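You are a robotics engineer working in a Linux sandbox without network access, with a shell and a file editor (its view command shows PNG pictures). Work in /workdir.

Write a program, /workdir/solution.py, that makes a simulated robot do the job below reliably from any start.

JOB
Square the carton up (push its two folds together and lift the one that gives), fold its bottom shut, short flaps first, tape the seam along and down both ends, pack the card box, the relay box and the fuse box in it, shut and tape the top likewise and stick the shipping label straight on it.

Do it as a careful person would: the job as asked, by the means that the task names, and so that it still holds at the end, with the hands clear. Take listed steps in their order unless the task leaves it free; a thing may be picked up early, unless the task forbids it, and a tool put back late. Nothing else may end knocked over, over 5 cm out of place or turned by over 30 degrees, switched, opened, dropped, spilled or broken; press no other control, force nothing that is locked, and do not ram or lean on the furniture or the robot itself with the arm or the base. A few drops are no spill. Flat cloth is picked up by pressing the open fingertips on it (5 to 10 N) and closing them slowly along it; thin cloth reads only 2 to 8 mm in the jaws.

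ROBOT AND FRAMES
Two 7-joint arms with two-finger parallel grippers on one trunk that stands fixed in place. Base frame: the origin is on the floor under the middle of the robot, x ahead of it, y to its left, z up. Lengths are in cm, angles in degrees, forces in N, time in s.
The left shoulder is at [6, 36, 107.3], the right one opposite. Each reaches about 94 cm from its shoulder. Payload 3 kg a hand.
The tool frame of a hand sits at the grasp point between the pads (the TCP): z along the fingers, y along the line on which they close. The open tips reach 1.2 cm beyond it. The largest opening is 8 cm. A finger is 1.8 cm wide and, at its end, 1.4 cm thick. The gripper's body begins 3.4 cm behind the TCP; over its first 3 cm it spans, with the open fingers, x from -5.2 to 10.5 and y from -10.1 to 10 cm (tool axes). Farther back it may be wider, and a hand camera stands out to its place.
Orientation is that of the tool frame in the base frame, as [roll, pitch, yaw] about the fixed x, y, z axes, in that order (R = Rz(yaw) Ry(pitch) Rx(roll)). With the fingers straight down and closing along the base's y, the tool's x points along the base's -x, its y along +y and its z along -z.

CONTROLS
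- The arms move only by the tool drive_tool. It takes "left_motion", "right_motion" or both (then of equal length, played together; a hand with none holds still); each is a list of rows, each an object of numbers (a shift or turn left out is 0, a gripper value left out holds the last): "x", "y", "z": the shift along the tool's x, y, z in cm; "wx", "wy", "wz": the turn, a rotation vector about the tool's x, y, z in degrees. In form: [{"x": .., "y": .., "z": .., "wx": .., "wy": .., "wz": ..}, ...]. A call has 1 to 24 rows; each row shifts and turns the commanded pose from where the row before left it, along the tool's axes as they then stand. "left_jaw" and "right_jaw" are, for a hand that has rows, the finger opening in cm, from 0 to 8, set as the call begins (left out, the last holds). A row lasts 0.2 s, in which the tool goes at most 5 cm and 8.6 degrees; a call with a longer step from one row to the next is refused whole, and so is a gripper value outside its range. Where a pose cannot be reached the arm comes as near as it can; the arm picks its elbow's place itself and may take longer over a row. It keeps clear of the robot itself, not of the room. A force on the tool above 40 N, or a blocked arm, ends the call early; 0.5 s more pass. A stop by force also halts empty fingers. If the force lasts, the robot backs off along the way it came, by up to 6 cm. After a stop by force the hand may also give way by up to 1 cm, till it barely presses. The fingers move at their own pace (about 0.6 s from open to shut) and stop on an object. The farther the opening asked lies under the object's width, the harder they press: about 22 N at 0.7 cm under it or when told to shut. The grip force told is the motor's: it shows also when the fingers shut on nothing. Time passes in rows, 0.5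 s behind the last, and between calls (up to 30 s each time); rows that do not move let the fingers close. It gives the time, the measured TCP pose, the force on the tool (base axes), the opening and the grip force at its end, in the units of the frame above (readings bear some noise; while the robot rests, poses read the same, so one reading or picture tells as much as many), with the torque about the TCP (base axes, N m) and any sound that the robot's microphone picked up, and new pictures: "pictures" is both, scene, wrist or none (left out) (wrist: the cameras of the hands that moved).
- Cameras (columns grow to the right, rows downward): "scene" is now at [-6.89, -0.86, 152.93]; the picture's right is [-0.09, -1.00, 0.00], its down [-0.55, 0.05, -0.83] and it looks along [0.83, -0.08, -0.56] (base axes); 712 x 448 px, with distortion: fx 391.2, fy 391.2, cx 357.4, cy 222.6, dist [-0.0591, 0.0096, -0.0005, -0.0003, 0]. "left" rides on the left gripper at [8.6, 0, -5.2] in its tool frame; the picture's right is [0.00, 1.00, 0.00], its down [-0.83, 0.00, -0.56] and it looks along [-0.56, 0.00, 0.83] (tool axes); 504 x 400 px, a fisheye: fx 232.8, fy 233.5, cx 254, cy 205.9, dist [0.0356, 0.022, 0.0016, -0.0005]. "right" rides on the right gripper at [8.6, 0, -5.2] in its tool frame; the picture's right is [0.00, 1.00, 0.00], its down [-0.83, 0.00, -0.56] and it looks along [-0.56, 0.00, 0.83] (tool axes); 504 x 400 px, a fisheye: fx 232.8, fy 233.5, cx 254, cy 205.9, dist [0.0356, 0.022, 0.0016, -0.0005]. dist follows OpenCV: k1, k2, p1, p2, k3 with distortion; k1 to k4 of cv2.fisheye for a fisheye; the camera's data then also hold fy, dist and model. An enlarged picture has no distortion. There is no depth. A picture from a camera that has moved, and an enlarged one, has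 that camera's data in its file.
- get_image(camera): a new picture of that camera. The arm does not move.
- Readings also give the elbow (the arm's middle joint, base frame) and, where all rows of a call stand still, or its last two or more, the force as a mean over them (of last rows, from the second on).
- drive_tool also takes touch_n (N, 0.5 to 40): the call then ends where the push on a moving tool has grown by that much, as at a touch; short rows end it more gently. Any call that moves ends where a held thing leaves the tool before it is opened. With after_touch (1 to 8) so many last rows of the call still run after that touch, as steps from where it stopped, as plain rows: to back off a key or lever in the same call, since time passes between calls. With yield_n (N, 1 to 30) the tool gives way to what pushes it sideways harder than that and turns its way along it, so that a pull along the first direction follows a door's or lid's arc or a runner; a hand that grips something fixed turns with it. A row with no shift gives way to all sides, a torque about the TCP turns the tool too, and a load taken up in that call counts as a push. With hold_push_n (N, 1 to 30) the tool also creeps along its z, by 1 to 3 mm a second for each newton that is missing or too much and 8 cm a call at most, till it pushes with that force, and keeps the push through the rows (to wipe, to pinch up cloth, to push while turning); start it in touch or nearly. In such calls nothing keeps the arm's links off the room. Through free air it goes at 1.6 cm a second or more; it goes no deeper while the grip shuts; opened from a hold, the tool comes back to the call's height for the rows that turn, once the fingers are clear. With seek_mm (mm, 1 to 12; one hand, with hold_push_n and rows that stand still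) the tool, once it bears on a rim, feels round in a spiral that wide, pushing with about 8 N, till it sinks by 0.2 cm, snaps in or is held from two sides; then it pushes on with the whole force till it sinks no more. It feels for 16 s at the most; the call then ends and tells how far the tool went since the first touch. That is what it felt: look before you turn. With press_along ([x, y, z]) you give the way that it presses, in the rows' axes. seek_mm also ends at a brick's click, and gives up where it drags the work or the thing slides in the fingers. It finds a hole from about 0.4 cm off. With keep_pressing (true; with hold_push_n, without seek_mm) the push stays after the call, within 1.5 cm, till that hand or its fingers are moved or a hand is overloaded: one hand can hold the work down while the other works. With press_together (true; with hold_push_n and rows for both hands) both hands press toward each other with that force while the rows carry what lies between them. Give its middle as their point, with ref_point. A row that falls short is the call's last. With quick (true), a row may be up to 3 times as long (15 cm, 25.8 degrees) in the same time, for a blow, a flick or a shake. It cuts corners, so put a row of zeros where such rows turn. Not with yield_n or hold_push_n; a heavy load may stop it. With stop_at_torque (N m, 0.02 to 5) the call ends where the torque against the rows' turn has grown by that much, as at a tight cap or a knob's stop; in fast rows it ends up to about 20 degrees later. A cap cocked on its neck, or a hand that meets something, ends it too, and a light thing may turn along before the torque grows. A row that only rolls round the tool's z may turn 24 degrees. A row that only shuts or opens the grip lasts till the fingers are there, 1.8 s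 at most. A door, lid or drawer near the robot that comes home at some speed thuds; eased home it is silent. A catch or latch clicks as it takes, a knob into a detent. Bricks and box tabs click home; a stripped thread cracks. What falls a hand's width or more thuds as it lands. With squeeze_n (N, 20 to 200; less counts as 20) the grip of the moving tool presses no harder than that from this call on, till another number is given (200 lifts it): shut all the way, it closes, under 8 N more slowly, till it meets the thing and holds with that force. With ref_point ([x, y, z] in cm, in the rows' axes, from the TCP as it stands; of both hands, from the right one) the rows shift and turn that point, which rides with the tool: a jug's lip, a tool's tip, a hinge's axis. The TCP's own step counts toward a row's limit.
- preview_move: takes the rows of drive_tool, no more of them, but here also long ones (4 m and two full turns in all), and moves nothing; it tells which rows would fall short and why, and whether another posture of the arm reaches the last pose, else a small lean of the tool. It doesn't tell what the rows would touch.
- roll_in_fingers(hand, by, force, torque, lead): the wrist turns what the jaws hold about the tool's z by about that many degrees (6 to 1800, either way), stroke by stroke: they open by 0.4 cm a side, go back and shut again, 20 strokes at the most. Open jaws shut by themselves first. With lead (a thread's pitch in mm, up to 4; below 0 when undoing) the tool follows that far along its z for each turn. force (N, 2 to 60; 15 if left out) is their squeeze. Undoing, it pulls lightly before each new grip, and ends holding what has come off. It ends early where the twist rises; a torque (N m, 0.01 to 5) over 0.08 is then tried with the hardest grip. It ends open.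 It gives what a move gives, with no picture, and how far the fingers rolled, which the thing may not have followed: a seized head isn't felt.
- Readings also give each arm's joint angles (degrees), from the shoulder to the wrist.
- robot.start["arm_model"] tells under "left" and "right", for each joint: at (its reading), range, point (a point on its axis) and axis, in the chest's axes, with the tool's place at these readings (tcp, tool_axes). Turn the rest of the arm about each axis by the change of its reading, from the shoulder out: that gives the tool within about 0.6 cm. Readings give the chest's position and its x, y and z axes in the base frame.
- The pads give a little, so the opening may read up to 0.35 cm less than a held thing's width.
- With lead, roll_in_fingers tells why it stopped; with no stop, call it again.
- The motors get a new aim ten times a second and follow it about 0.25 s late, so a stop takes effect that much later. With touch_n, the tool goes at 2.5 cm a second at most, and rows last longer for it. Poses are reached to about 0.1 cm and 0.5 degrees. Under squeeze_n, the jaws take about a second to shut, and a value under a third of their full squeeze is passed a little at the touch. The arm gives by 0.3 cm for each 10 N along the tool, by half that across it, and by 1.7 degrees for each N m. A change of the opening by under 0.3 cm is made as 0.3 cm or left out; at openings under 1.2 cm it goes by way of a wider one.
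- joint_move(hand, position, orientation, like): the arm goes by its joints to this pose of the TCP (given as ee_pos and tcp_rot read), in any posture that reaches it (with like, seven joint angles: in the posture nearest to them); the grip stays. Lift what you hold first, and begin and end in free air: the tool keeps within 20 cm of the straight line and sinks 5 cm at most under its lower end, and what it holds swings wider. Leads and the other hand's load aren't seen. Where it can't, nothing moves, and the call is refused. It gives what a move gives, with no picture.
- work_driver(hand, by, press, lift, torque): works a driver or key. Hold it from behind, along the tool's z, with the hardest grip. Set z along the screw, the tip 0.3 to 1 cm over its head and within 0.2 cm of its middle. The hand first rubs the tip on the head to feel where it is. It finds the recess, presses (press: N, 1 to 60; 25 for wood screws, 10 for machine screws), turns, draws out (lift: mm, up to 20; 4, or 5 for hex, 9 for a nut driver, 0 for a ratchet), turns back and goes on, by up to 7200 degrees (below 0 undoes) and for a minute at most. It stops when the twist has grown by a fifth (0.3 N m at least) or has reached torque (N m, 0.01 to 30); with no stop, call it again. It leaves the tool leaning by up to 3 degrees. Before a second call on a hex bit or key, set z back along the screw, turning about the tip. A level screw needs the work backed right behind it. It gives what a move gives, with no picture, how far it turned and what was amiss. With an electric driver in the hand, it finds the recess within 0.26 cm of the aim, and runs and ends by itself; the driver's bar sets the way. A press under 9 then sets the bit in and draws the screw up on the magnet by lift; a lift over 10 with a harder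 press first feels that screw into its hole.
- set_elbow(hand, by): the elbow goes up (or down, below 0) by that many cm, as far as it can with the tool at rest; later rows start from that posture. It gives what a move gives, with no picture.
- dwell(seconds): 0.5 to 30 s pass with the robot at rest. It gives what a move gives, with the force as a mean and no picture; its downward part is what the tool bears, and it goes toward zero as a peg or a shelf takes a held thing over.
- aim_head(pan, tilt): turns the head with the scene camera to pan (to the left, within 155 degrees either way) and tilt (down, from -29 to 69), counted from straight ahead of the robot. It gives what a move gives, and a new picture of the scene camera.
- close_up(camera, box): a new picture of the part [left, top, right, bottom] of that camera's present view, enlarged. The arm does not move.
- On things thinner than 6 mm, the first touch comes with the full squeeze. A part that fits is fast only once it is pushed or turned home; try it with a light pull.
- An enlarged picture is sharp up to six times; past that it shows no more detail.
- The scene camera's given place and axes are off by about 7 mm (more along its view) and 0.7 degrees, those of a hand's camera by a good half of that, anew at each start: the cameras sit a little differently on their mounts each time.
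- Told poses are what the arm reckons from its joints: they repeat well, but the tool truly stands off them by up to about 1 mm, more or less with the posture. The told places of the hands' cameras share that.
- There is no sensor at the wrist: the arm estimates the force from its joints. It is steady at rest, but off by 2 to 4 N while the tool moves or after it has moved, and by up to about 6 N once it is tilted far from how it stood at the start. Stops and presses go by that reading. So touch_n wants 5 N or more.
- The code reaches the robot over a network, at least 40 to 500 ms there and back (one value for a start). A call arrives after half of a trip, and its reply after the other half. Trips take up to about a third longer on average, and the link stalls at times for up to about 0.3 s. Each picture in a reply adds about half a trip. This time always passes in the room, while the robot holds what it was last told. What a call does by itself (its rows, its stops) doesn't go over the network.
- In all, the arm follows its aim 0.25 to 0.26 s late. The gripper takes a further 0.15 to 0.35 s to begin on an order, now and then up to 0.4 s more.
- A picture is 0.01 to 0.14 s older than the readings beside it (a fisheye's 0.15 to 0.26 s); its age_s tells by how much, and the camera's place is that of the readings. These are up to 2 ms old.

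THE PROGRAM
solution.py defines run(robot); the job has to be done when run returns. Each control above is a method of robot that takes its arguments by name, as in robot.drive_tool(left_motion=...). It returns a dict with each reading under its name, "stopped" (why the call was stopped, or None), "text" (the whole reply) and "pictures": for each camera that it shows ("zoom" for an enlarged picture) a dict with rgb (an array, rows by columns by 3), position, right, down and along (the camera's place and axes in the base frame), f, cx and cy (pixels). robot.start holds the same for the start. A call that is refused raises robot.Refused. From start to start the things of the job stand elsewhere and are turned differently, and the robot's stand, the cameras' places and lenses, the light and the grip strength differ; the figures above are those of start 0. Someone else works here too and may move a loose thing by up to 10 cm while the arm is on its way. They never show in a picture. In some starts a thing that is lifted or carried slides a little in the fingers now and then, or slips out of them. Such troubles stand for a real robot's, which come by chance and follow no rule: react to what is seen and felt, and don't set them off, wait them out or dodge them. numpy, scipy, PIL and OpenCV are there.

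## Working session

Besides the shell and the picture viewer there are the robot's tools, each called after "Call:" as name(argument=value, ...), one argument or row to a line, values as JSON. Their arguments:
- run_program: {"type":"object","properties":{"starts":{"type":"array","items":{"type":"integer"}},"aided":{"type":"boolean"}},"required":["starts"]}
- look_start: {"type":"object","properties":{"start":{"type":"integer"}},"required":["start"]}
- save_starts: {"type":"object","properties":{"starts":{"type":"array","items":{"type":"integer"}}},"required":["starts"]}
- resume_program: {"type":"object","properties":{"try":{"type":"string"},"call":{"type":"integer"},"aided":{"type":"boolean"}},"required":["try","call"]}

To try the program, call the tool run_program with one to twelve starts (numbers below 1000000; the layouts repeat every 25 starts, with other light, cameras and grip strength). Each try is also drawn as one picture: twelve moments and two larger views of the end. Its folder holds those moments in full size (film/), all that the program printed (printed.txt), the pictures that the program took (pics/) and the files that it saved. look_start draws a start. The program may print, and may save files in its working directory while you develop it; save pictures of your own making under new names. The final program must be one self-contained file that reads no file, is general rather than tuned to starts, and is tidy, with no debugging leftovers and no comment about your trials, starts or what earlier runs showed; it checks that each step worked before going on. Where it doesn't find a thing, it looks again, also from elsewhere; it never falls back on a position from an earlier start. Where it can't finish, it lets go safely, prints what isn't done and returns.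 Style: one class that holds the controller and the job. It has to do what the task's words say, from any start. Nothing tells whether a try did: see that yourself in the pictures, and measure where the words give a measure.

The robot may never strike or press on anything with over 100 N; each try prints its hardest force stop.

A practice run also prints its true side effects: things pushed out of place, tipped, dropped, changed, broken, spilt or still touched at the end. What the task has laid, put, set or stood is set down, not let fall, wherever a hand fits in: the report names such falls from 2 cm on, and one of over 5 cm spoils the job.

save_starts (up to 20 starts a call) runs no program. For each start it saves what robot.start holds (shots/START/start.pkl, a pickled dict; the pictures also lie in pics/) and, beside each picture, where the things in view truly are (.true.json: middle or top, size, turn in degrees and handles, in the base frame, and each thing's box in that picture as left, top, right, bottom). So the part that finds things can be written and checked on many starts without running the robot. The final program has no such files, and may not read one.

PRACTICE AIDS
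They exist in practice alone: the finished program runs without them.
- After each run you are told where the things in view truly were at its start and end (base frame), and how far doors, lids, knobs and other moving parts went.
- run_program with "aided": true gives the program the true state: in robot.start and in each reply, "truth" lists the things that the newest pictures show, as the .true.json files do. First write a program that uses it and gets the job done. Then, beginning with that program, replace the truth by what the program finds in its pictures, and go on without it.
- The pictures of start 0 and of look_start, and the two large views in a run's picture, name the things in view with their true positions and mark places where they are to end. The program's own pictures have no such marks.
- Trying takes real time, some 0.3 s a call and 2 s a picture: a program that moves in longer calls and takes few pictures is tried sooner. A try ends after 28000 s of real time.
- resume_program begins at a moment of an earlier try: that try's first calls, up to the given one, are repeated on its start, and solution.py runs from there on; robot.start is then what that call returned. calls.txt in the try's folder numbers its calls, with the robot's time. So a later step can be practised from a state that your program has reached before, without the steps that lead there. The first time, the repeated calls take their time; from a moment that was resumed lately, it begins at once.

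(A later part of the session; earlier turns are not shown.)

```bash
cd /workdir && ls && wc -l src/*.py && cat dev/x_drops.py && cat dev/build.py && cat src/h_tape.py
```

```text
dev
pics
runs
shots
solution.py
src
start0
t_list.py
   46 src/a_head.py
  347 src/b_geo.py
  203 src/c_vis.py
  354 src/d_ctl.py
  110 src/e_box.py
  150 src/f_erect.py
   37 src/g_fold.py
  151 src/h_gun.py
  113 src/h_tape.py
  127 src/i_pack.py
   67 src/j_label.py
   59 src/z_run.py
 1764 total

# ---- drop tests: lets the gun fall at random moments of its carrying moves
import random as _random
_call = Dev.call; BUDGET = {}; RES = []; RNG = None
def _drop_call(self, control, **a):
    global RNG
    RNG = RNG or _random.Random(int(abs(self.robot.start['left_ee_pos'][0] * 1000 + self.robot.start['right_ee_pos'][1] * 7777)) + SEED)
    if control == 'drive_tool' and 'right_motion' in a and self.load == 'gun' and self.holds(RIGHT):
        f = sys._getframe(2); rows = a['right_motion']; kind = None; name = f.f_code.co_name
        if name == 'lay_tape': kind = 'out' if sys._getframe(1).f_locals['first'] == 0 else 'side'
        elif name == 'lay_gun_back' and len(rows) > 12 and 'touch_n' not in a and sys._getframe(1).f_locals['turn'] == 6: kind = 'back'
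        key = (kind, self.rim)
        if kind and BUDGET.setdefault(key, PLAN[kind]()) > 0:
            BUDGET[key] -= 1
            k = RNG.randint(*{'out': (6, len(rows) - 1), 'side': (1, max(len(rows) - 1, 1)), 'back': (len(rows) * 2 // 3, len(rows) - 1)}[kind])
            _call(self, control, **dict(a, right_motion=rows[:k]))
            _call(self, control, right_motion=rows[k:k + 4] + [{}] * 3, right_jaw=RNG.choice((2.8, 3.4, 4.5)))
            _call(self, control, right_motion=[{}] * 6, right_jaw=8.0)
            self.aim[RIGHT] = self.pose(RIGHT); print('DROP', kind, 'row', k, 'of', len(rows), 'call', self.calls); RES.append([kind, None])
            raise RuntimeError('test drop')
    return _call(self, control, **a)
Dev.call = _drop_call
_spot, _plan, _retrieve = Packer.spot_gun, Packer.plan_gun_grasp, Packer.retrieve
def spot(self):
    p, A = _spot(self); t = self.T.get('red tape gun', {})
    print('  spot #%d' % self.calls, p.round(1), Rotation.from_matrix(A).as_euler('xyz', degrees=True).round(0), 'true', t.get('centre'), 'carton', self.things['carton'].round(0)); return p, A
def plan(self, p, A, carton):
    r = _plan(self, p, A, carton)
    if r and carton is self.things['carton']: part, o = r; print('  option', part, o and (float(o[0][0]), *o[3:], o[1], o[2]))
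    return r
_slide = Packer.slide_carton
def slide(self, goal, from_above=False):
    print('  slide', goal.round(0), from_above); _slide(self, goal, from_above)
Packer.slide_carton = slide
def retrieve(self, name):
    t0 = self.reading['clock']; _retrieve(self, name); print('RETRIEVED', name, '%.0f s' % (self.reading['clock'] - t0))
    if RES and name == 'gun': RES[-1][1] = True
def perform(self, step):
    for _ in range(14):
        if self.attempt(step): return True
        lost = self.load
        if lost and not any(self.attempt(self.retrieve, lost) for _ in range(6)): break
    return False
Packer.spot_gun, Packer.plan_gun_grasp, Packer.retrieve, Packer.perform = spot, plan, retrieve, perform
_print = print
def print(*a, **k):
    global OUT
    if str(a[0]).startswith('Trouble'): OUT = OUT or open('dev.txt', 'w'); say(*a, file=OUT, flush=True)
    else: _print(*a)
_run = run
def run(robot):
    try: _run(robot)
    finally: say('drops', len(RES), 'recovered', sum(bool(r[1]) for r in RES))
PLAN = {'out': lambda: 1, 'side': lambda: 1, 'back': lambda: 0}
#!/usr/bin/env python3
# build.py final | dev [LAST] [RUN STAGE] | exp RUN CALL < snippet (defines EXP(self))
import sys,glob,pickle,zlib,base64,os
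src=''.join(open(f).read() for f in sorted(glob.glob('/workdir/src/*.py'))); a=sys.argv
enc=lambda st:base64.b64encode(zlib.compress(pickle.dumps(st))).decode()
run=lambda n:sorted(glob.glob(f'/workdir/runs/{n}*'))[0]
if a[1]=='exp':
    d=run(a[2]); n=int(a[3])
    if os.path.exists(d+'/at.pkl'): at,head=pickle.load(open(d+'/at.pkl','rb')); st=dict(at[n],head=head,stage=0)
    else: st=pickle.load(open(d+'/state1.pkl','rb')); st['calls']=n; del st['aim']
    src+=open('/workdir/dev/hook.py').read()+f'LAST=99\nSTATE={enc(st)!r}\n'+sys.stdin.read(); print('resume',os.path.basename(d),'call',n)
elif a[1]=='dev':
    last=int(a[2]) if len(a)>2 else 99; s=''
    if len(a)>3:
        d=run(a[3]); st=pickle.load(open(f'{d}/state{a[4]}.pkl','rb')); s=enc(st); print('resume',os.path.basename(d),'call',st['calls'])
    src+=open('/workdir/dev/hook.py').read()+f'LAST={last}\nSTATE={s!r}\n'
open('/workdir/solution.py','w').write(src); compile(src,'s','exec'); print(src.count('\n'),'lines')

    # ------------------------------------------------------------ taping

    def sealed(self):
        """Whether tape shows on both sides of the seam, all along the top and down the near wall."""
        self.find('carton')
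        way = [(x, 0.2) for x in np.linspace(11, -11.5, 10)] + [(-HALF_L - BOARD, z) for z in (-1, -2.3, -3.6)]
        points = np.array([[within(self.things['carton'], (vec(x, y, self.rim + z), DOWN))[0] for x, z in way]
                           for y in (-5, -0.8, 0.8, 5)])
        r, _, b = np.moveaxis(colours_at(self.zoom(points.reshape(-1, 3)), self.mounts, points), -1, 0)
        warmth = (r - b) / (r + b + 0.15)
        return (warmth[1:3] > np.median(warmth[::3]) + 0.11).all()

    def tape(self):
        """Fetches the gun, tapes the seam and lays the gun back."""
        if self.sealed():
            return
        if (abs(self.things['carton'] - self.bench) > (1, 2.5, 4.5)).any():
            self.slide_carton(self.bench)
        self.find('gun')
        for _ in range(3):
            handle = within(self.things['gun'], on_handle())
            excess = 70 * (stretch(RIGHT, handle) - 0.99)
            if excess > 0.7:
                self.slide_gun(self.things['gun'] - excess * unit(from_shoulder(RIGHT, handle[0]) * (1, 1, 0)))
        self.grip_gun(on_handle())
        try:
            self.lay_tape()
        finally:
            if self.holds(RIGHT):
                self.lay_gun_back()
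        if not self.sealed():
            raise RuntimeError('the tape does not cover the seam')

    def lay_gun_back(self):
        """Draws the gun off the carton to the side, which parts the tape, and lays it where it was."""
        (place, axes), gun = self.aim[RIGHT], self.things['gun']
        if place[1] > self.bench[1] - 8:
            rise, upright = TABLE + 7.8 + LEG - self.rim, axes[2, 0] > 0.7
            shifts = ((0, 0, 8), (-8, -20, 12)) if upright else ((-2, 0, 0), (-2, -14, rise), (8, -20, rise))
            self.move({RIGHT: [(place + rz(self.things['carton'][2]) @ shift, axes) for shift in shifts]}, step=1.8)
        self.move({RIGHT: [raised(on_handle(), 10), raised(on_handle(), 3)]}, gun, step=3, turn=6)
        self.move({RIGHT: [on_handle()]}, gun, step=0.7, touch=10)
        self.leave_gun()

    def gun_sag(self):
        """How far the gun has slid through the fingers, and how far its roller hangs to the right."""
        def shapes(trial):
            sagged = gun @ ry(trial[2])
            return [(gun_parts(place + gun @ (trial[0], 0, trial[1]) - sagged @ HANDLE, sagged)[0], 'red')]

        place, axes = self.pose(RIGHT)
        gun = axes @ HOLD.T
        view = self.zoom(skeleton(grown(shapes(np.zeros(3))[0][0], 2)))
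        (along, out, tilt), share = refine([view], self.mounts, shapes, np.zeros(3), (1, 0.5, 5), (1.5, 0.6, 0.3),
                                           grown(hand_parts((place, axes), 2.2), 0.3))
        return (max(along + 0.2, 0), out - (ROLLER - HANDLE)[0] * sin(tilt)) if share > 0.5 else (0, 0)

    def lay_tape(self):
        """Rolls the tape up the far wall, along the seam and down the near wall. The left hand holds the carton."""
        def roll(*stations, twist=0, step=0.8):
            self.heard = ''
            self.move({RIGHT: [taping(x, top + z, lean, twist, slid) for x, z, lean in stations]}, lane, step, 4)

        def steer(left):
            nonlocal slid, lane
            slid, right = self.gun_sag()
            lane = moved(carton, 0, left + right)

        def astride(z):
            return tip_at(vec(-7.7, 0, top + z), rz(-35) @ ry(-32) @ DOWN, 0.9)

        def aside(z):
            return tip_at(vec(min(71 - carton[0], 4), 5.8, top + z), leaning(LEFT, 35), 0.9)

        top, end, slid = self.rim + 0.2, HALF_L + BOARD + 1.2, 0.0
        carton = lane = self.approach('carton', {LEFT: astride(9)}, 8)
        if (abs(carton - self.bench) > (2.5, 4, 8)).any():
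            raise RuntimeError('the carton has been moved')
        self.move({LEFT: [astride(-0.4)]}, carton, step=1)
        round_carton = [within(moved(carton, 0, y), taping(x, top - LEG, lean))
                        for x, y, lean in ((8, -22, 35), (end + 1.8, -14, 0), (end + 1.8, 0, 0))]
        self.move({RIGHT: [raised(self.aim[RIGHT], 6.5)] + round_carton}, step=2.5)
        steer(0.3)
        roll((end + 0.8, -LEG, -1))
        # The tape is heard to unwind when it takes. If it doesn't, the roller is set on afresh.
        for z, twist in ((-LEG, 4), (-1.5, 6)):
            for left in (0.3, 0.3, 0.9, -0.3, 0.3):
                roll((end, z, -1), twist=twist, step=0.5)
                if 'rip' in self.heard:
                    break
                roll((end + 0.8, z, -1))
                steer(left)
                roll((end + 0.8, z, -1))
                twist = 7
            else:
                raise RuntimeError('the tape does not take')
        roll((end, -0.7, -1), twist=twist)
        roll((end + 0.3, -0.7, 0))
        steer(0.1)
        roll((end + 0.2, 1, 0), (end - 1, 2.2, 0), (end - 2.7, 2.2, 0))
        sunk = self.press({RIGHT: -UP}, lambda _, depth: taping(end - 2.7, top + 2 - depth, 0, 0, slid), lane, 9, 2.5)
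        slid += 1.1 - sunk
        roll((end - 2.1, 0.9, 0), (2.5, 0.9, 0))
        self.angles = vec(90, 90, 90, 90, 90)
        self.move({LEFT: [astride(4), (vec(-7, 12, top + 8), rz(-55) @ ry(-32) @ DOWN), aside(5)]}, carton)
        self.move({LEFT: [aside(-0.5)]}, carton, step=1, jaws=6)
        roll((-4, 0.9, 0), (2 - end, 0.9, 10))
        rearing = [(1.5 - end, 1.6, lean) for lean in range(15, 91, 15)]
        roll(*rearing, (-end - 0.4, 1, 97), (-end - 0.4, -1, 97), step=2)
        inward = self.press({RIGHT: vec(1, 0, 0)}, lambda _, depth: taping(depth - end - 0.4, top - 1, 97, 0, slid),
                            lane, 8, 2.5, slack=4)
        roll((inward - end - 0.4, -LEG, 97), step=0.5)
```

```bash
cd /workdir && cat src/h_gun.py && cat src/z_run.py
```

```text
    # ------------------------------------------------------------ handling the gun

    def close_on_gun(self, grasp, slack=0.5):
        """Goes the last bit to a grasp and closes the hand on a part that is at most slack wider than the handle."""
        if not (self.move({RIGHT: [grasp]}, step=1, touch=10) and self.clasp(RIGHT, 'gun', 2.2, slack=slack)):
            self.grip(RIGHT, min(6 + slack, 8))
            raise RuntimeError('the gun is not in the hand')

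    def leave_gun(self):
        self.release(RIGHT, 3)
        self.move({RIGHT: [backed(self.aim[RIGHT], 11)]}, step=2, loose=True)

    def grip_gun(self, grasp):
        gun = self.approach('gun', {RIGHT: (grasp[0] + (-4, 0, 11), grasp[1])}, 5)
        self.move({RIGHT: [raised(grasp, 4)]}, gun, step=2)
        self.close_on_gun(within(gun, grasp))

    def slide_gun(self, goal):
        self.grip_gun(on_handle(-10))
        self.move({RIGHT: [on_handle(-10)]}, goal, step=0.7, turn=3)
        self.things['gun'] = goal
        self.leave_gun()

    def slide_gun_home(self):
        self.find('gun')
        if (abs(self.things['gun'] - self.gun_home) > (1.5, 1.5, 10)).any():
            self.slide_gun(self.gun_home)
            self.find('gun')

    def fit_gun(self, views, place, axes, roll):
        """Fits the gun to the views, from a guess that is first rolled about its length. Returns its share too."""
        def shapes(trial):
            return list(zip(gun_parts(place + trial[:3], turned(axes, trial[3:])), ('red', 'orange')))

        hub, axes = place + axes @ ROLL, turned(axes, roll * unit(ROLL - HANDLE))
        place = hub - axes @ ROLL
        for reaches in ((2, 1.2), (1.2, 0.6, 0.3)):
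            hidden = np.vstack([self.bulk('gun'), *gun_parts(place, axes)[3:]])
            fit, share = refine(views, self.mounts, shapes, np.zeros(6), (1, 1, 1, 20, 8, 8), reaches, hidden)
            place, axes = place + fit[:3], turned(axes, fit[3:])
        return place, axes, share

    def spot_gun(self):
        """The place and axes of the gun, however it lies."""
        low, high = vec(self.front - 3, -88, TABLE), vec(100, -10, TABLE + 26)
        self.find('carton')
        views = [self.zoom(list(itertools.product(*zip(low, high))))]
        for spots, wider, enough in zip(GUN_LOOKOUTS, (0, 24), (0.72, 0.55)):
            views += [self.look_from(RIGHT, spot) for spot in spots]
            guess = guess_gun(views, self.mounts, low, high + (0, wider, 0))
            fits = [self.fit_gun(views, *guess, roll) for roll in (0, 35, -35)]
            place, axes, share = max(fits, key=lambda fit: fit[2])
            if share > enough:
                return place, axes
        raise RuntimeError('the gun is not to be seen')

    def plan_gun_grasp(self, place, axes, carton):
        """The part by which the gun is best taken with the carton at that pose, and the grasp's numbers. Or None.

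        A gun that has to be lifted over the carton is taken near its middle, or it would swing down.
        """
        gun, table = np.vstack(gun_parts(place, axes)[:4]), cuboid((80, -30, TABLE - 2), (40, 70, 2))
        others = np.vstack([self.bulk('gun', 'carton'), self.carton(carton), [table]])
        for part in sorted(GUN_OPENINGS, key=self.missed.__contains__):
            for option in gun_grasp_options(axes, part):
                way = [backed(gun_grasp(place, axes, *option), by) for by in (0, 3, 6, 10)]
                balanced = place[1] < carton[1] or abs(option[0][0]) < 5
                if balanced and way[0][1][2, 2] < -0.55 and all(reachable(RIGHT, pose, 1.02) for pose in way):
                    hand = np.vstack([hand_parts(pose, GUN_OPENINGS[part]) for pose in way])
                    forearm = forearm_parts(RIGHT, way[0])
                    if gap(hand, others) > 0.3 and gap(hand, gun) > 0.05 and gap(forearm, others) > 0:
                        return part, option
        return None

    def plan_room(self, place, axes):
        """Where the carton can go to leave more room at the gun, and whether it is clamped from above. Or None."""
        def swept(goal):
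            stations = np.linspace(carton, goal, 6)
            poses = [(hand, within(station, clamping(hand, self.rim, -4))) for station in stations for hand in HANDS]
            arms = [np.vstack([hand_parts(pose, 7), forearm_parts(hand, pose)]) for hand, pose in poses]
            return np.vstack(arms + [self.carton(station) for station in stations[2:]])

        carton, others = self.things['carton'], self.bulk('carton', 'gun')
        for goal in (vec(self.front + 7.5, self.bench[1] + y, -6) for y in range(18, -13, -5)):
            if gap(swept(goal), np.vstack([others, *gun_parts(place, axes)])) > 0.3:
                if self.plan_gun_grasp(place, axes, goal):
                    return (goal, False) if np.hypot(*(goal - carton)[:2]) > 2.5 else None
        for goal in (moved(carton, 0, y) for y in (9, 7, 5, 3)):
            if place[1] < carton[1] + 5 and goal[1] < self.bench[1] + 11 and gap(self.carton(goal), others) > 0.3:
                return goal, True
        return None

    def grasp_gun(self, grasp, opening):
        self.reach(RIGHT, backed(grasp, 10), opening)
        self.close_on_gun(grasp, opening - 2.6)

    def drag_gun(self, place, axes, part, option):
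        """Drags the gun to the rack, or lifts it there if the carton is in between.

        Held squarely by the handle, it is also turned toward the robot, and tipped off its edge toward its plate.
        """
        def on_rack(gun, up):
            z = TABLE - skeleton(np.vstack(gun_parts(0 * UP, gun)))[:, 2].min()
            return gun_grasp(vec(*self.rack[:2], z + up), gun, *option[:-1])

        grasp, (*_, flip, side, lean), turns = gun_grasp(place, axes, *option), option, [axes]
        self.missed.add(part)
        self.grasp_gun(grasp, GUN_OPENINGS[part])
        self.missed.clear()
        if part == 'handle' and not lean:
            yaw = wrap(math.degrees(math.atan2(axes[1, 0], axes[0, 0])) + flip - 50) + 50 - flip
            resting = ry(-math.degrees(math.asin(axes[2, 0])) * abs(sin(side))) @ rx(-side)
            turns += [rz(turn) @ resting for turn in np.linspace(yaw, self.rack[2], 6)]
            turns += [rz(self.rack[2]) @ rx(tip * sin(side)) @ resting for tip in (20, 40)]
        height = self.rim + 13 - TABLE if place[1] > self.things['carton'][1] else 1.5
        way = [raised(grasp, height)] + [on_rack(turn, height) for turn in turns]
        self.move({RIGHT: way}, step=1.5, turn=5, loose=True)
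        self.move({RIGHT: [on_rack(turns[-1], 0)]}, step=0.7, touch=10)
        self.leave_gun()

    def flip_gun(self, place, axes):
        """Lifts the upturned gun by the handle's end till it hangs, turns it round and lays it down."""
        self.grasp_gun(gun_grasp(place, axes, vec(-13.3, HANDLE[1], 0), 0.7, 0, 0, 0, 180), 8)
        self.grip(RIGHT, 0, 25)
        self.move({RIGHT: [(vec(2, 0, TABLE + 31), rz(yaw) @ DOWN) for yaw in (0, 90, 180)]}, self.rack, 2, 6)
        arc = [(vec(15 - 29 * sin(a), 0, TABLE + 29 * cos(a)), ry(a / 2 - 45) @ rz(180) @ DOWN)
               for a in range(0, 85, 12)]
        self.move({RIGHT: arc}, self.rack, 1.5, 5)
        self.leave_gun()

    def retrieve_gun(self):
        """Lays the fallen gun out again, one move at a time. If the hand has no room, the carton is moved aside."""
        for _ in range(8):
            place, axes = self.spot_gun()
            clear = axes[0, 0] > 0.8 and place[0] > self.front + 10 and place[1] < -53
            if clear and axes[2, 2] > 0.97:
                self.things['gun'] = vec(*place[:2], math.degrees(math.asin(axes[1, 0])))
                return
            plan = self.plan_gun_grasp(place, axes, self.things['carton'])
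            room = (not plan or plan[0] in self.missed) and self.plan_room(place, axes)
            if clear and axes[2, 2] < -0.9:
                self.flip_gun(place, axes)
            elif room:
                self.park()
                self.slide_carton(*room)
            elif plan:
                self.drag_gun(place, axes, *plan)
            else:
                break
        raise RuntimeError('the gun cannot be laid out again')

    # ------------------------------------------------------------ the whole job

    def steps(self):
        return [('find the things', self.survey), ('square the carton up', self.square_up),
                ('stand it upside down', self.stand_up), ('fold the short bottom flaps', self.fold_short_flaps),
                ('turn the carton lengthwise', self.spin), ('fold the long bottom flaps', self.fold_long_flaps),
                ('tape the bottom', self.tape), ('turn the carton upright', self.turn_over),
                ('open its top', self.spread_flaps), ('pack the boxes', self.pack_boxes),
                ('fold the short top flaps', self.fold_top_short_flaps),
                ('fold the long top flaps', self.fold_top_long_flaps), ('tape the top', self.tape),
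                ('lay the label on', self.lay_label), ('press it down', self.press_label),
                ('put the gun in its place', self.slide_gun_home)]

    def retrieve(self, name):
        """Looks for what has left the hands in some unknown way."""
        self.load = name
        if any(map(self.holds, HANDS)):
            self.let_go()
        if name == 'gun':
            self.retrieve_gun()
        elif not self.seek(name):
            if self.rim != TOP_RIM or not self.fell_in(name):
                raise RuntimeError(f'the {name} is lost')
            del self.things[name]
        self.load = None

    def attempt(self, action, *arguments):
        """Returns whether the action went well. If it did not, the hands are taken clear."""
        try:
            action(*arguments)
            return True
        except Exception as trouble:
            print(f'Trouble: {trouble}')
        try:
            self.let_go()
        except Exception as trouble:
            print(f'The hands are not clear: {trouble}')
        return False

    def perform(self, step):
        """Does a step, and begins it again if it goes wrong. Returns whether it is done."""
        for _ in range(5):
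            if self.attempt(step):
                return True
            lost = self.load
            if lost and not any(self.attempt(self.retrieve, lost) for _ in range(10)):
                break
        return False

    def work(self):
        steps = self.steps()
        while steps and self.perform(steps[0][1]):
            del steps[0]
        print('Not done: ' + ', '.join(what for what, _ in steps) if steps else 'The job is done.')


def run(robot):
    Packer(robot).work()
```

```bash
cd /workdir && cat src/a_head.py src/b_geo.py
```

```text
"""Erects, packs, tapes and labels a carton with two arms.

Lengths are in cm, angles in degrees and forces in N, all in the robot's base frame.
Every thing is modelled as a set of cuboids. The same models serve to find the things
by their outlines in the pictures and to keep the hands clear of them.
"""
import itertools
import math

import cv2
import numpy as np
from scipy.optimize import least_squares
from scipy.spatial.transform import Rotation

LEFT, RIGHT = 'left', 'right'
HANDS = (LEFT, RIGHT)
SIDE = {LEFT: 1, RIGHT: -1}
TABLE = 74.0
INWARD = {LEFT: np.array([0, -1, 0]), RIGHT: np.array([0, 1, 0])}
UP = np.array([0.0, 0.0, 1.0])
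DOWN = np.diag([-1.0, 1.0, -1.0])       # tool axes: fingers down, camera toward the robot
TIP = 1.2                               # from the tool's centre to the fingertips

# The carton: half its inner length, width and wall height, its board and its flaps.
HALF_L, HALF_W, HALF_H, BOARD, FLAP = 12.0, 8.5, 5.05, 0.35, 8.6
BOTTOM_RIM, TOP_RIM = TABLE + 18.7, TABLE + 10.3    # its upper hinges when it is upside down, and upright
BOXES = {'card box': (15.0, 5.4, 3.6), 'relay box': (10.5, 4.8, 2.8), 'fuse box': (8.5, 4.2, 3.2)}
COLOURS = {'carton': 'brown', 'card box': 'black', 'relay box': 'white', 'fuse box': 'yellow'}
LEG = 5.3                               # how far the tape runs down an end wall
LABEL, FEEDER = (11.4, 7.6), (11.8, 12.0, 7.5)

# The tape gun, in its own axes: from the handle to the roller, toward the roll, and up.
GUN_Z = TABLE + 2.9
ROLL, ROLLER, HANDLE = np.array([3.68, 1.05, 0]), np.array([14.15, -5.05, 0]), np.array([-4.0, -1.7, 0.2])
GUN_OPENINGS = {'handle': 5, 'roll': 8, 'roller': 8}    # the parts that it can be taken by
HOLD = Rotation.from_euler('y', -19.7, degrees=True).as_matrix() @ DOWN     # the axes of the hand that holds it

# Where the hands wait and look from (x, y, z, yaw), and where each thing is looked for (x, y, yaws).
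PARK = {LEFT: (42, 52, 110, 0), RIGHT: (42, -60, 110, 0)}
LOOKOUTS = {RIGHT: ((66, -40, 106, 0), (70, -36, 102, 90), (76, -30, 106, 170)),
            LEFT: ((66, 0, 106, 0), (66, -4, 100, -90), (70, -4, 106, -170))}
GUN_LOOKOUTS = (((60, -52, 106, 0), (72, -54, 106, 90), (77, -48, 106, 170)),
                ((72, -30, 106, 30), (78, -24, 106, 130), (74, -4, 106, 120), (70, 0, 106, 0)))
ZONES = {'carton': ((56, 88), (-45, -2), range(-40, 41, 5)), 'label': ((70, 102), (-16, 26), range(-60, 61, 10)),
         'gun': ((64, 100), (-88, -42), range(-50, 61, 10)), 'fuse box': ((55, 100), (-22, 42), range(0, 180, 10)),
         'relay box': ((55, 100), (-22, 42), range(0, 180, 10)), 'card box': ((55, 100), (-22, 42), range(0, 360, 10))}


# ---------------------------------------------------------------- geometry

def vec(*values):
    return np.array(values, float)


def unit(v):
    return v / np.linalg.norm(v, axis=-1, keepdims=True)


def sin(angle):
    return math.sin(math.radians(angle))


def cos(angle):
    return math.cos(math.radians(angle))


def rx(a):
    return np.array([[1, 0, 0], [0, cos(a), -sin(a)], [0, sin(a), cos(a)]])


def ry(a):
    return np.array([[cos(a), 0, sin(a)], [0, 1, 0], [-sin(a), 0, cos(a)]])


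def rz(a):
    return np.array([[cos(a), -sin(a), 0], [sin(a), cos(a), 0], [0, 0, 1]])


def wrap(angle, period=360):
    return (angle + period / 2) % period - period / 2


def turn_between(a, b):
    """Rotation vector, in degrees and in a's axes, that turns axes a into axes b."""
    return Rotation.from_matrix(a.T @ b).as_rotvec(degrees=True)


def turned(axes, turn):
    return axes @ Rotation.from_rotvec(turn, degrees=True).as_matrix()


def cuboid(centre, half, axes=np.eye(3)):
    """A cuboid as the 3 x 4 map of the cube from -1 to 1."""
    return np.column_stack([axes * half, centre])


def disc(centre, radius, half_height, slabs=8):
    half = (radius * cos(90 / slabs), radius * sin(90 / slabs), half_height)
    return [cuboid(centre, half, rz(180 * i / slabs)) for i in range(slabs)]


def placed(parts, position, axes):
    parts = axes @ np.array(parts)
    parts[:, :, 3] += position
    return parts


def grown(parts, margin):
    return parts * (1 + margin * vec(1, 1, 1, 0) / np.linalg.norm(parts, axis=1, keepdims=True))


def on_table(parts, pose, z=TABLE):
    return placed(parts, vec(pose[0], pose[1], z), rz(pose[2]))


def within(frame, pose):
    """A hand's pose in the base frame, given one in a frame (x, y, yaw) that lies on the floor."""
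    return vec(frame[0], frame[1], 0) + rz(frame[2]) @ pose[0], rz(frame[2]) @ pose[1]


def moved(frame, x=0.0, y=0.0, yaw=0.0):
    return vec(*within(frame, (vec(x, y, 0), DOWN))[0][:2], frame[2] + yaw)


def raised(pose, by):
    return pose[0] + by * UP, pose[1]


def backed(pose, by):
    return pose[0] - by * pose[1][:, 2], pose[1]


def between(a, b, share):
    return a[0] + share * (b[0] - a[0]), turned(a[1], share * turn_between(a[1], b[1]))


def gap(parts, others):
    """The least distance between two sets of cuboids, or a little less; below 0 where they overlap."""
    a, b = (np.swapaxes(p, 2, 3) for p in np.broadcast_arrays(parts[:, None], others[None]))
    edges = np.concatenate([a[:, :, :3], b[:, :, :3]], 2)
    crossed = np.cross(a[:, :, :3, None], b[:, :, None, :3]).reshape(*a.shape[:2], 9, 3)
    ways = np.swapaxes(unit(np.concatenate([edges, crossed], 2) + 1e-9), 2, 3)
    return (abs((a - b)[:, :, 3:] @ ways) - abs(edges @ ways).sum(2, keepdims=True)).max(3).min()


def pierced(parts, eye, points):
    """Whether the line of sight to each point passes through one of the cuboids."""
    hit = np.zeros(len(points), bool)
    for part in parts:
        inverse = np.linalg.inv(part[:, :3])
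        start, way = inverse @ (eye - part[:, 3]), (points - eye) @ inverse.T + 1e-12
        a, b = (-1 - start) / way, (1 - start) / way
        hit |= np.maximum(np.minimum(a, b).max(1), 0) < np.maximum(a, b).min(1)
    return hit


def edge_points(parts, spacing):
    """Points along all edges: their cuboid's number, their place on the cube and their edge's axis."""
    number, place, axis = [], [], []
    for i, part in enumerate(parts):
        for k in range(3):
            count = int(2 * np.linalg.norm(part[:, k]) / spacing + 0.5)
            along = (2 * np.arange(count) + 1) / max(count, 1) - 1
            for a, b in itertools.product((-1, 1), repeat=2):
                place.append(np.roll(np.column_stack([along, along * 0 + a, along * 0 + b]), k, 1))
                number += [i] * count
                axis += [k] * count
    place = np.vstack(place)
    return np.array(number), np.column_stack([place, np.ones(len(place))]), np.array(axis)


def points_of(parts, number, place):
    return np.einsum('nij,nj->ni', parts[number], place)


def skeleton(parts):
    return points_of(parts, *edge_points(parts, 0.7)[:2])


# ---------------------------------------------------------------- models

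def carton_parts(corner=90.0, upper=(0, 0, 0, 0), lower=(0, 0, 0, 0)):
    """Walls and flaps round the middle of a carton whose length lies along x.

    corner is the angle between its walls. The flaps are listed right, far, left, near;
    their angles count inward from straight.
    """
    along, across = vec(HALF_L, 0, 0), HALF_W * vec(cos(corner), sin(corner), 0)
    parts = []
    for i, (middle, half) in enumerate(((-across, along), (along, across), (across, -along), (-along, -across))):
        width = np.linalg.norm(half)
        axes = rz(math.degrees(math.atan2(half[1], half[0])))
        middle = middle - axes[:, 1] * BOARD / 2
        hinge = HALF_H - BOARD * (i % 2)
        parts.append(cuboid(middle, (width, BOARD / 2, hinge), axes))
        for way, angle in ((1, upper[i]), (-1, lower[i])):
            flap = axes @ rx(-way * angle)
            centre = middle + way * (hinge * UP + FLAP / 2 * flap[:, 2])
            parts.append(cuboid(centre, (width - BOARD, BOARD / 2, FLAP / 2), flap))
    return np.array(parts)


def lying_carton(pose, corner):
    """The carton on its side. pose is that of the wall it lies on."""
    middle = vec(0, -HALF_W * cos(corner), BOARD + HALF_W * sin(corner))
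    return on_table(placed(carton_parts(corner), middle, rz(-90) @ rx(90)), pose)


def standing_carton(pose, rim, corner, flaps):
    """The carton with its upper hinges at the height rim: on its shut bottom, or on its open top flaps."""
    lower = 90 if rim == TOP_RIM else 0
    return on_table(carton_parts(corner, flaps, [lower] * 4), pose, rim - HALF_H)


def sheet_parts(size, pose, z):
    return on_table([cuboid(0 * UP, (size[0] / 2, size[1] / 2, 0.02))], pose, z)


def feeder_parts(label_pose):
    size = vec(*FEEDER)
    feeder = on_table([cuboid((2.6, 0, size[2] / 2 - 0.1), size / 2)], label_pose)
    return np.vstack([feeder, sheet_parts(LABEL, label_pose, TABLE + size[2])])


def gun_parts(place, axes):
    """The gun's red handle, its orange roll, the red hub on that, the roller with its side plate, and the free tape."""
    parts = ([cuboid((-8.73, -1.69, -0.11), (6.38, 0.94, 1.52))],
             disc(ROLL, 5.4, 2.5), disc(ROLL + 2.4 * UP, 3.7, 0.05),
             [*disc(ROLLER, 1.25, 2.6, 4), cuboid((2.2, -0.9, -2.8), (6, 3.3, 0.1)),
              cuboid((10.9, -3.2, -2.8), (4.3, 1.6, 0.1), rz(-25))],
             [cuboid((11, -1.2, 0), (4.6, 0.5, 2.5), rz(-61))])
    return [placed(part, place, axes) for part in parts]


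def hand_parts(pose, opening):
    parts = [cuboid((0, 0, -7.55), (2.2, 10.1, 3.95)), cuboid((-4.1, 0, -6.55), (1.1, 1.6, 1.85)),
             cuboid((9.15, 0, -6.8), (1.65, 1.3, 1.7)), cuboid((0, 0, -17), (4.2, 4.2, 5.7)),
             cuboid((0, 6.5, -14.3), (2, 2.3, 2.7))]
    for side in (1, -1):
        parts += [cuboid((0, side * (opening / 2 + 0.7), 0), (0.9, 0.7, TIP)),
                  cuboid((0, side * (opening / 2 + 1.1), -2.6), (1.0, 1.1, 1.0))]
    return placed(parts, *pose)


# ---------------------------------------------------------------- poses of the hands

def leaning(hand, tilt):
    """Tool axes with the jaws along x, the camera outward and the fingertips leading inward by tilt."""
    return rx(-SIDE[hand] * tilt) @ rz(-SIDE[hand] * 90) @ DOWN


def tip_at(point, axes, edge=0.0):
    """The pose that puts the fingertips at the point; edge is along their width."""
    return point - axes @ vec(edge, 0, TIP), axes


def at_fold(hand, x, inward, z, tilt=8.0, roll=0.0):
    """The fingertips' leading edge at the flat carton's fold, in the carton's frame. roll lifts the hand's far end."""
    fold = HALF_L if hand == LEFT else -HALF_L - 2 * HALF_W
    return tip_at(vec(x, fold - SIDE[hand] * inward, z + 1.4 * sin(roll)), ry(-roll) @ leaning(hand, tilt), -0.9)


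def beside(hand, x, y, z, tilt):
    """The fingertips y out from the seam on the hand's own side, in the carton's frame."""
    return tip_at(vec(x, SIDE[hand] * y, z), leaning(hand, tilt))


def on_flap(hand, rim, angle, tilt, x, radius):
    """The fingertips on the outside of a long flap that is folded in by the angle."""
    out = BOARD / 2 + 0.9 * abs(cos(angle + tilt))
    y = HALF_W + BOARD / 2 - radius * sin(angle) + out * cos(angle)
    return beside(hand, x, y, rim + radius * cos(angle) + out * sin(angle), tilt)


def sideways(hand, middle, roll, half, droop=0.0):
    """The fingertips against a wall that is half away from middle. At roll 0 the camera is on top."""
    side, droop = SIDE[hand], droop * cos(roll)
    axes = ry(roll) @ rx(side * 90) @ rz(side * 90) @ ry(-droop)
    return tip_at(middle + vec(0, side * (half + 0.9 * abs(sin(droop))), 0), axes)


def clamping(hand, rim, inward, from_above=False):
    """The fingertips inward of a side wall of the standing carton, in its frame."""
    if from_above:
        return tip_at(vec(0, SIDE[hand] * (HALF_W + BOARD - inward), rim - 2), leaning(hand, 10), -0.9)
    return sideways(hand, vec(0, 0, rim - 3.3), 0, HALF_W + BOARD - inward, 8)


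def box_grasps(size, firm):
    """Grasps of a box in its own frame, from the plainest on. Unless firm, they may be askew or at its very end."""
    length, _, height = size
    options = itertools.product((0, 1, -1, 2, -2, 3, -3), (0, 16, -16, 30, -30, 42), (0, 180), (0, 30, -30))
    for shift, pitch, flip, skew in sorted(options, key=lambda o: abs(o[0]) + abs(o[1]) / 12 + abs(o[3])):
        along = shift * (length / 2 - 1.5) / 3
        if not firm or (abs(along) < 4.5 and not skew):
            yield vec(along, 0, TABLE + height - 0.7), rz(flip + skew) @ DOWN @ ry(pitch)


def on_handle(along=HANDLE[0]):
    """The grasp of the lying gun, in its frame on the floor."""
    return vec(along, HANDLE[1], GUN_Z + HANDLE[2]), ry(-19) @ DOWN


def gun_grasp(place, axes, centre, back, heading, pitch, flip, side, lean=0):
    """A grasp of the gun however it lies, so far back from the centre of a part that runs at that heading.

    The hand comes from side + lean degrees round the part's length. flip turns the camera toward the roller.
    """
    return backed((place + axes @ centre, axes @ rz(heading) @ rx(side + lean) @ ry(-pitch) @ rz(flip) @ DOWN), back)


def gun_grasp_options(axes, part):
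    """The numbers of the grasps of a part of the gun that has these axes, from the handiest on."""
    def cost(option):
        centre, back, *_, flip, _, lean = option
        upright = -gun_grasp(0 * UP, axes, *option)[1][2, 2]
        return abs(centre[0] + 8) + 30 * back + flip / 20 + abs(lean) - 100 * upright

    flat = abs(axes[2, 2]) > 0.4
    holds = {'handle': [(vec(along, HANDLE[1], 0), HANDLE[2], 0) for along in (-4, -6, -8, -11, -14)],
             'roll': [] if flat else [(ROLL, 3.8, 0)],
             'roller': itertools.product([ROLLER], (0.3, 1, 1.7), (-32, 0) if flat else (0,))}[part]
    pitches, sides = (range(-40, 41, 10), (0, 180)) if flat else (range(-60, 91, 10), (90, -90))
    flips = (90, 270) if part == 'roller' and not flat else (0, 180)
    options = itertools.product(holds, pitches, flips, sides, (0, 22, -22, 35, -35))
    return sorted(((*hold, *angles) for hold, *angles in options), key=cost)


def taping(x, z, lean, twist=0.0, slid=0.0):
    """The pose that holds the gun's roller on the seam at x and z, with the handle leaning toward the robot.

    twist turns the hand alone, which presses the roller toward the robot; slid is how far the gun hangs low.
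    """
    gun = ry(-lean) @ rx(90) @ rz(-90)
    return vec(x, 0, z) + gun @ (HANDLE - ROLLER - (slid, 0, 0)), ry(twist) @ gun @ HOLD


def pinching(heading, z, pitch, back=0.0):
    """The left hand's pinch of the label's near left corner, in the label's frame on the floor."""
    corner = vec(0.4 - LABEL[0] / 2, LABEL[1] / 2 - 0.5, z)
    return corner - back * rz(heading)[:, 0], rz(heading) @ ry(90 + pitch) @ rz(-90)


def dab(x, y, z, tilt=0):
    """The right hand's fingertips z over the shut top, in a frame on the floor."""
    return tip_at(vec(x, y, TOP_RIM + 0.2 + z), leaning(RIGHT, tilt), 0.9 * (tilt > 0))


def from_shoulder(hand, place):
    return place - vec(6, 36 * SIDE[hand], 107.3)


def bearing(hand, place):
    x, y, _ = from_shoulder(hand, place)
    return math.degrees(math.atan2(y, x))


def wrist_angle(hand, pose):
    """About what the last joint reads when the fingers point down in this pose."""
    yaw = math.degrees(math.atan2(-pose[1][0, 1], pose[1][1, 1]))
    return wrap(SIDE[hand] * (yaw - bearing(hand, pose[0])) + 45) - 45


def usual_posture(hand, pose):
    """Joint angles that leave the joints free to go on from the pose, with the fingers down or for the label."""
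    if pose[1][2, 2] > -0.6:
        return 10, 50, 15, 90, 120, 20, -55
    return -SIDE[hand] * bearing(hand, pose[0]), 0, 0, 115, 0, 60, wrist_angle(hand, pose)


def stretch(hand, pose):
    """How far the arm's wrist is from its shoulder, as a share of what is comfortable."""
    x, y, z = from_shoulder(hand, pose[0]) @ pose[1]
    return math.hypot(math.hypot(x, y) - 8.8, z - 20.7) / 70.3


def forearm_parts(hand, pose):
    """The room that the wrist and the near end of the forearm may take up."""
    wrist = backed(pose, 20.7)[0]
    way = -unit(from_shoulder(hand, wrist))
    across = unit(np.cross(UP, way))
    return np.array([cuboid(wrist + 15 * way, (13, 8, 5), np.column_stack([way, across, np.cross(way, across)]))])


def drawn_in(hand, pose):
    """The pose, moved toward the shoulder as far as the arm's reach needs."""
    while stretch(hand, pose) > 0.98 and from_shoulder(hand, pose[0])[0] > 20:
        pose = pose[0] - unit(from_shoulder(hand, pose[0]) * (1, 1, 0)), pose[1]
    return pose


def reachable(hand, pose, most=1.0):
    return stretch(hand, pose) < most and -204 < wrist_angle(hand, pose) < 100
```

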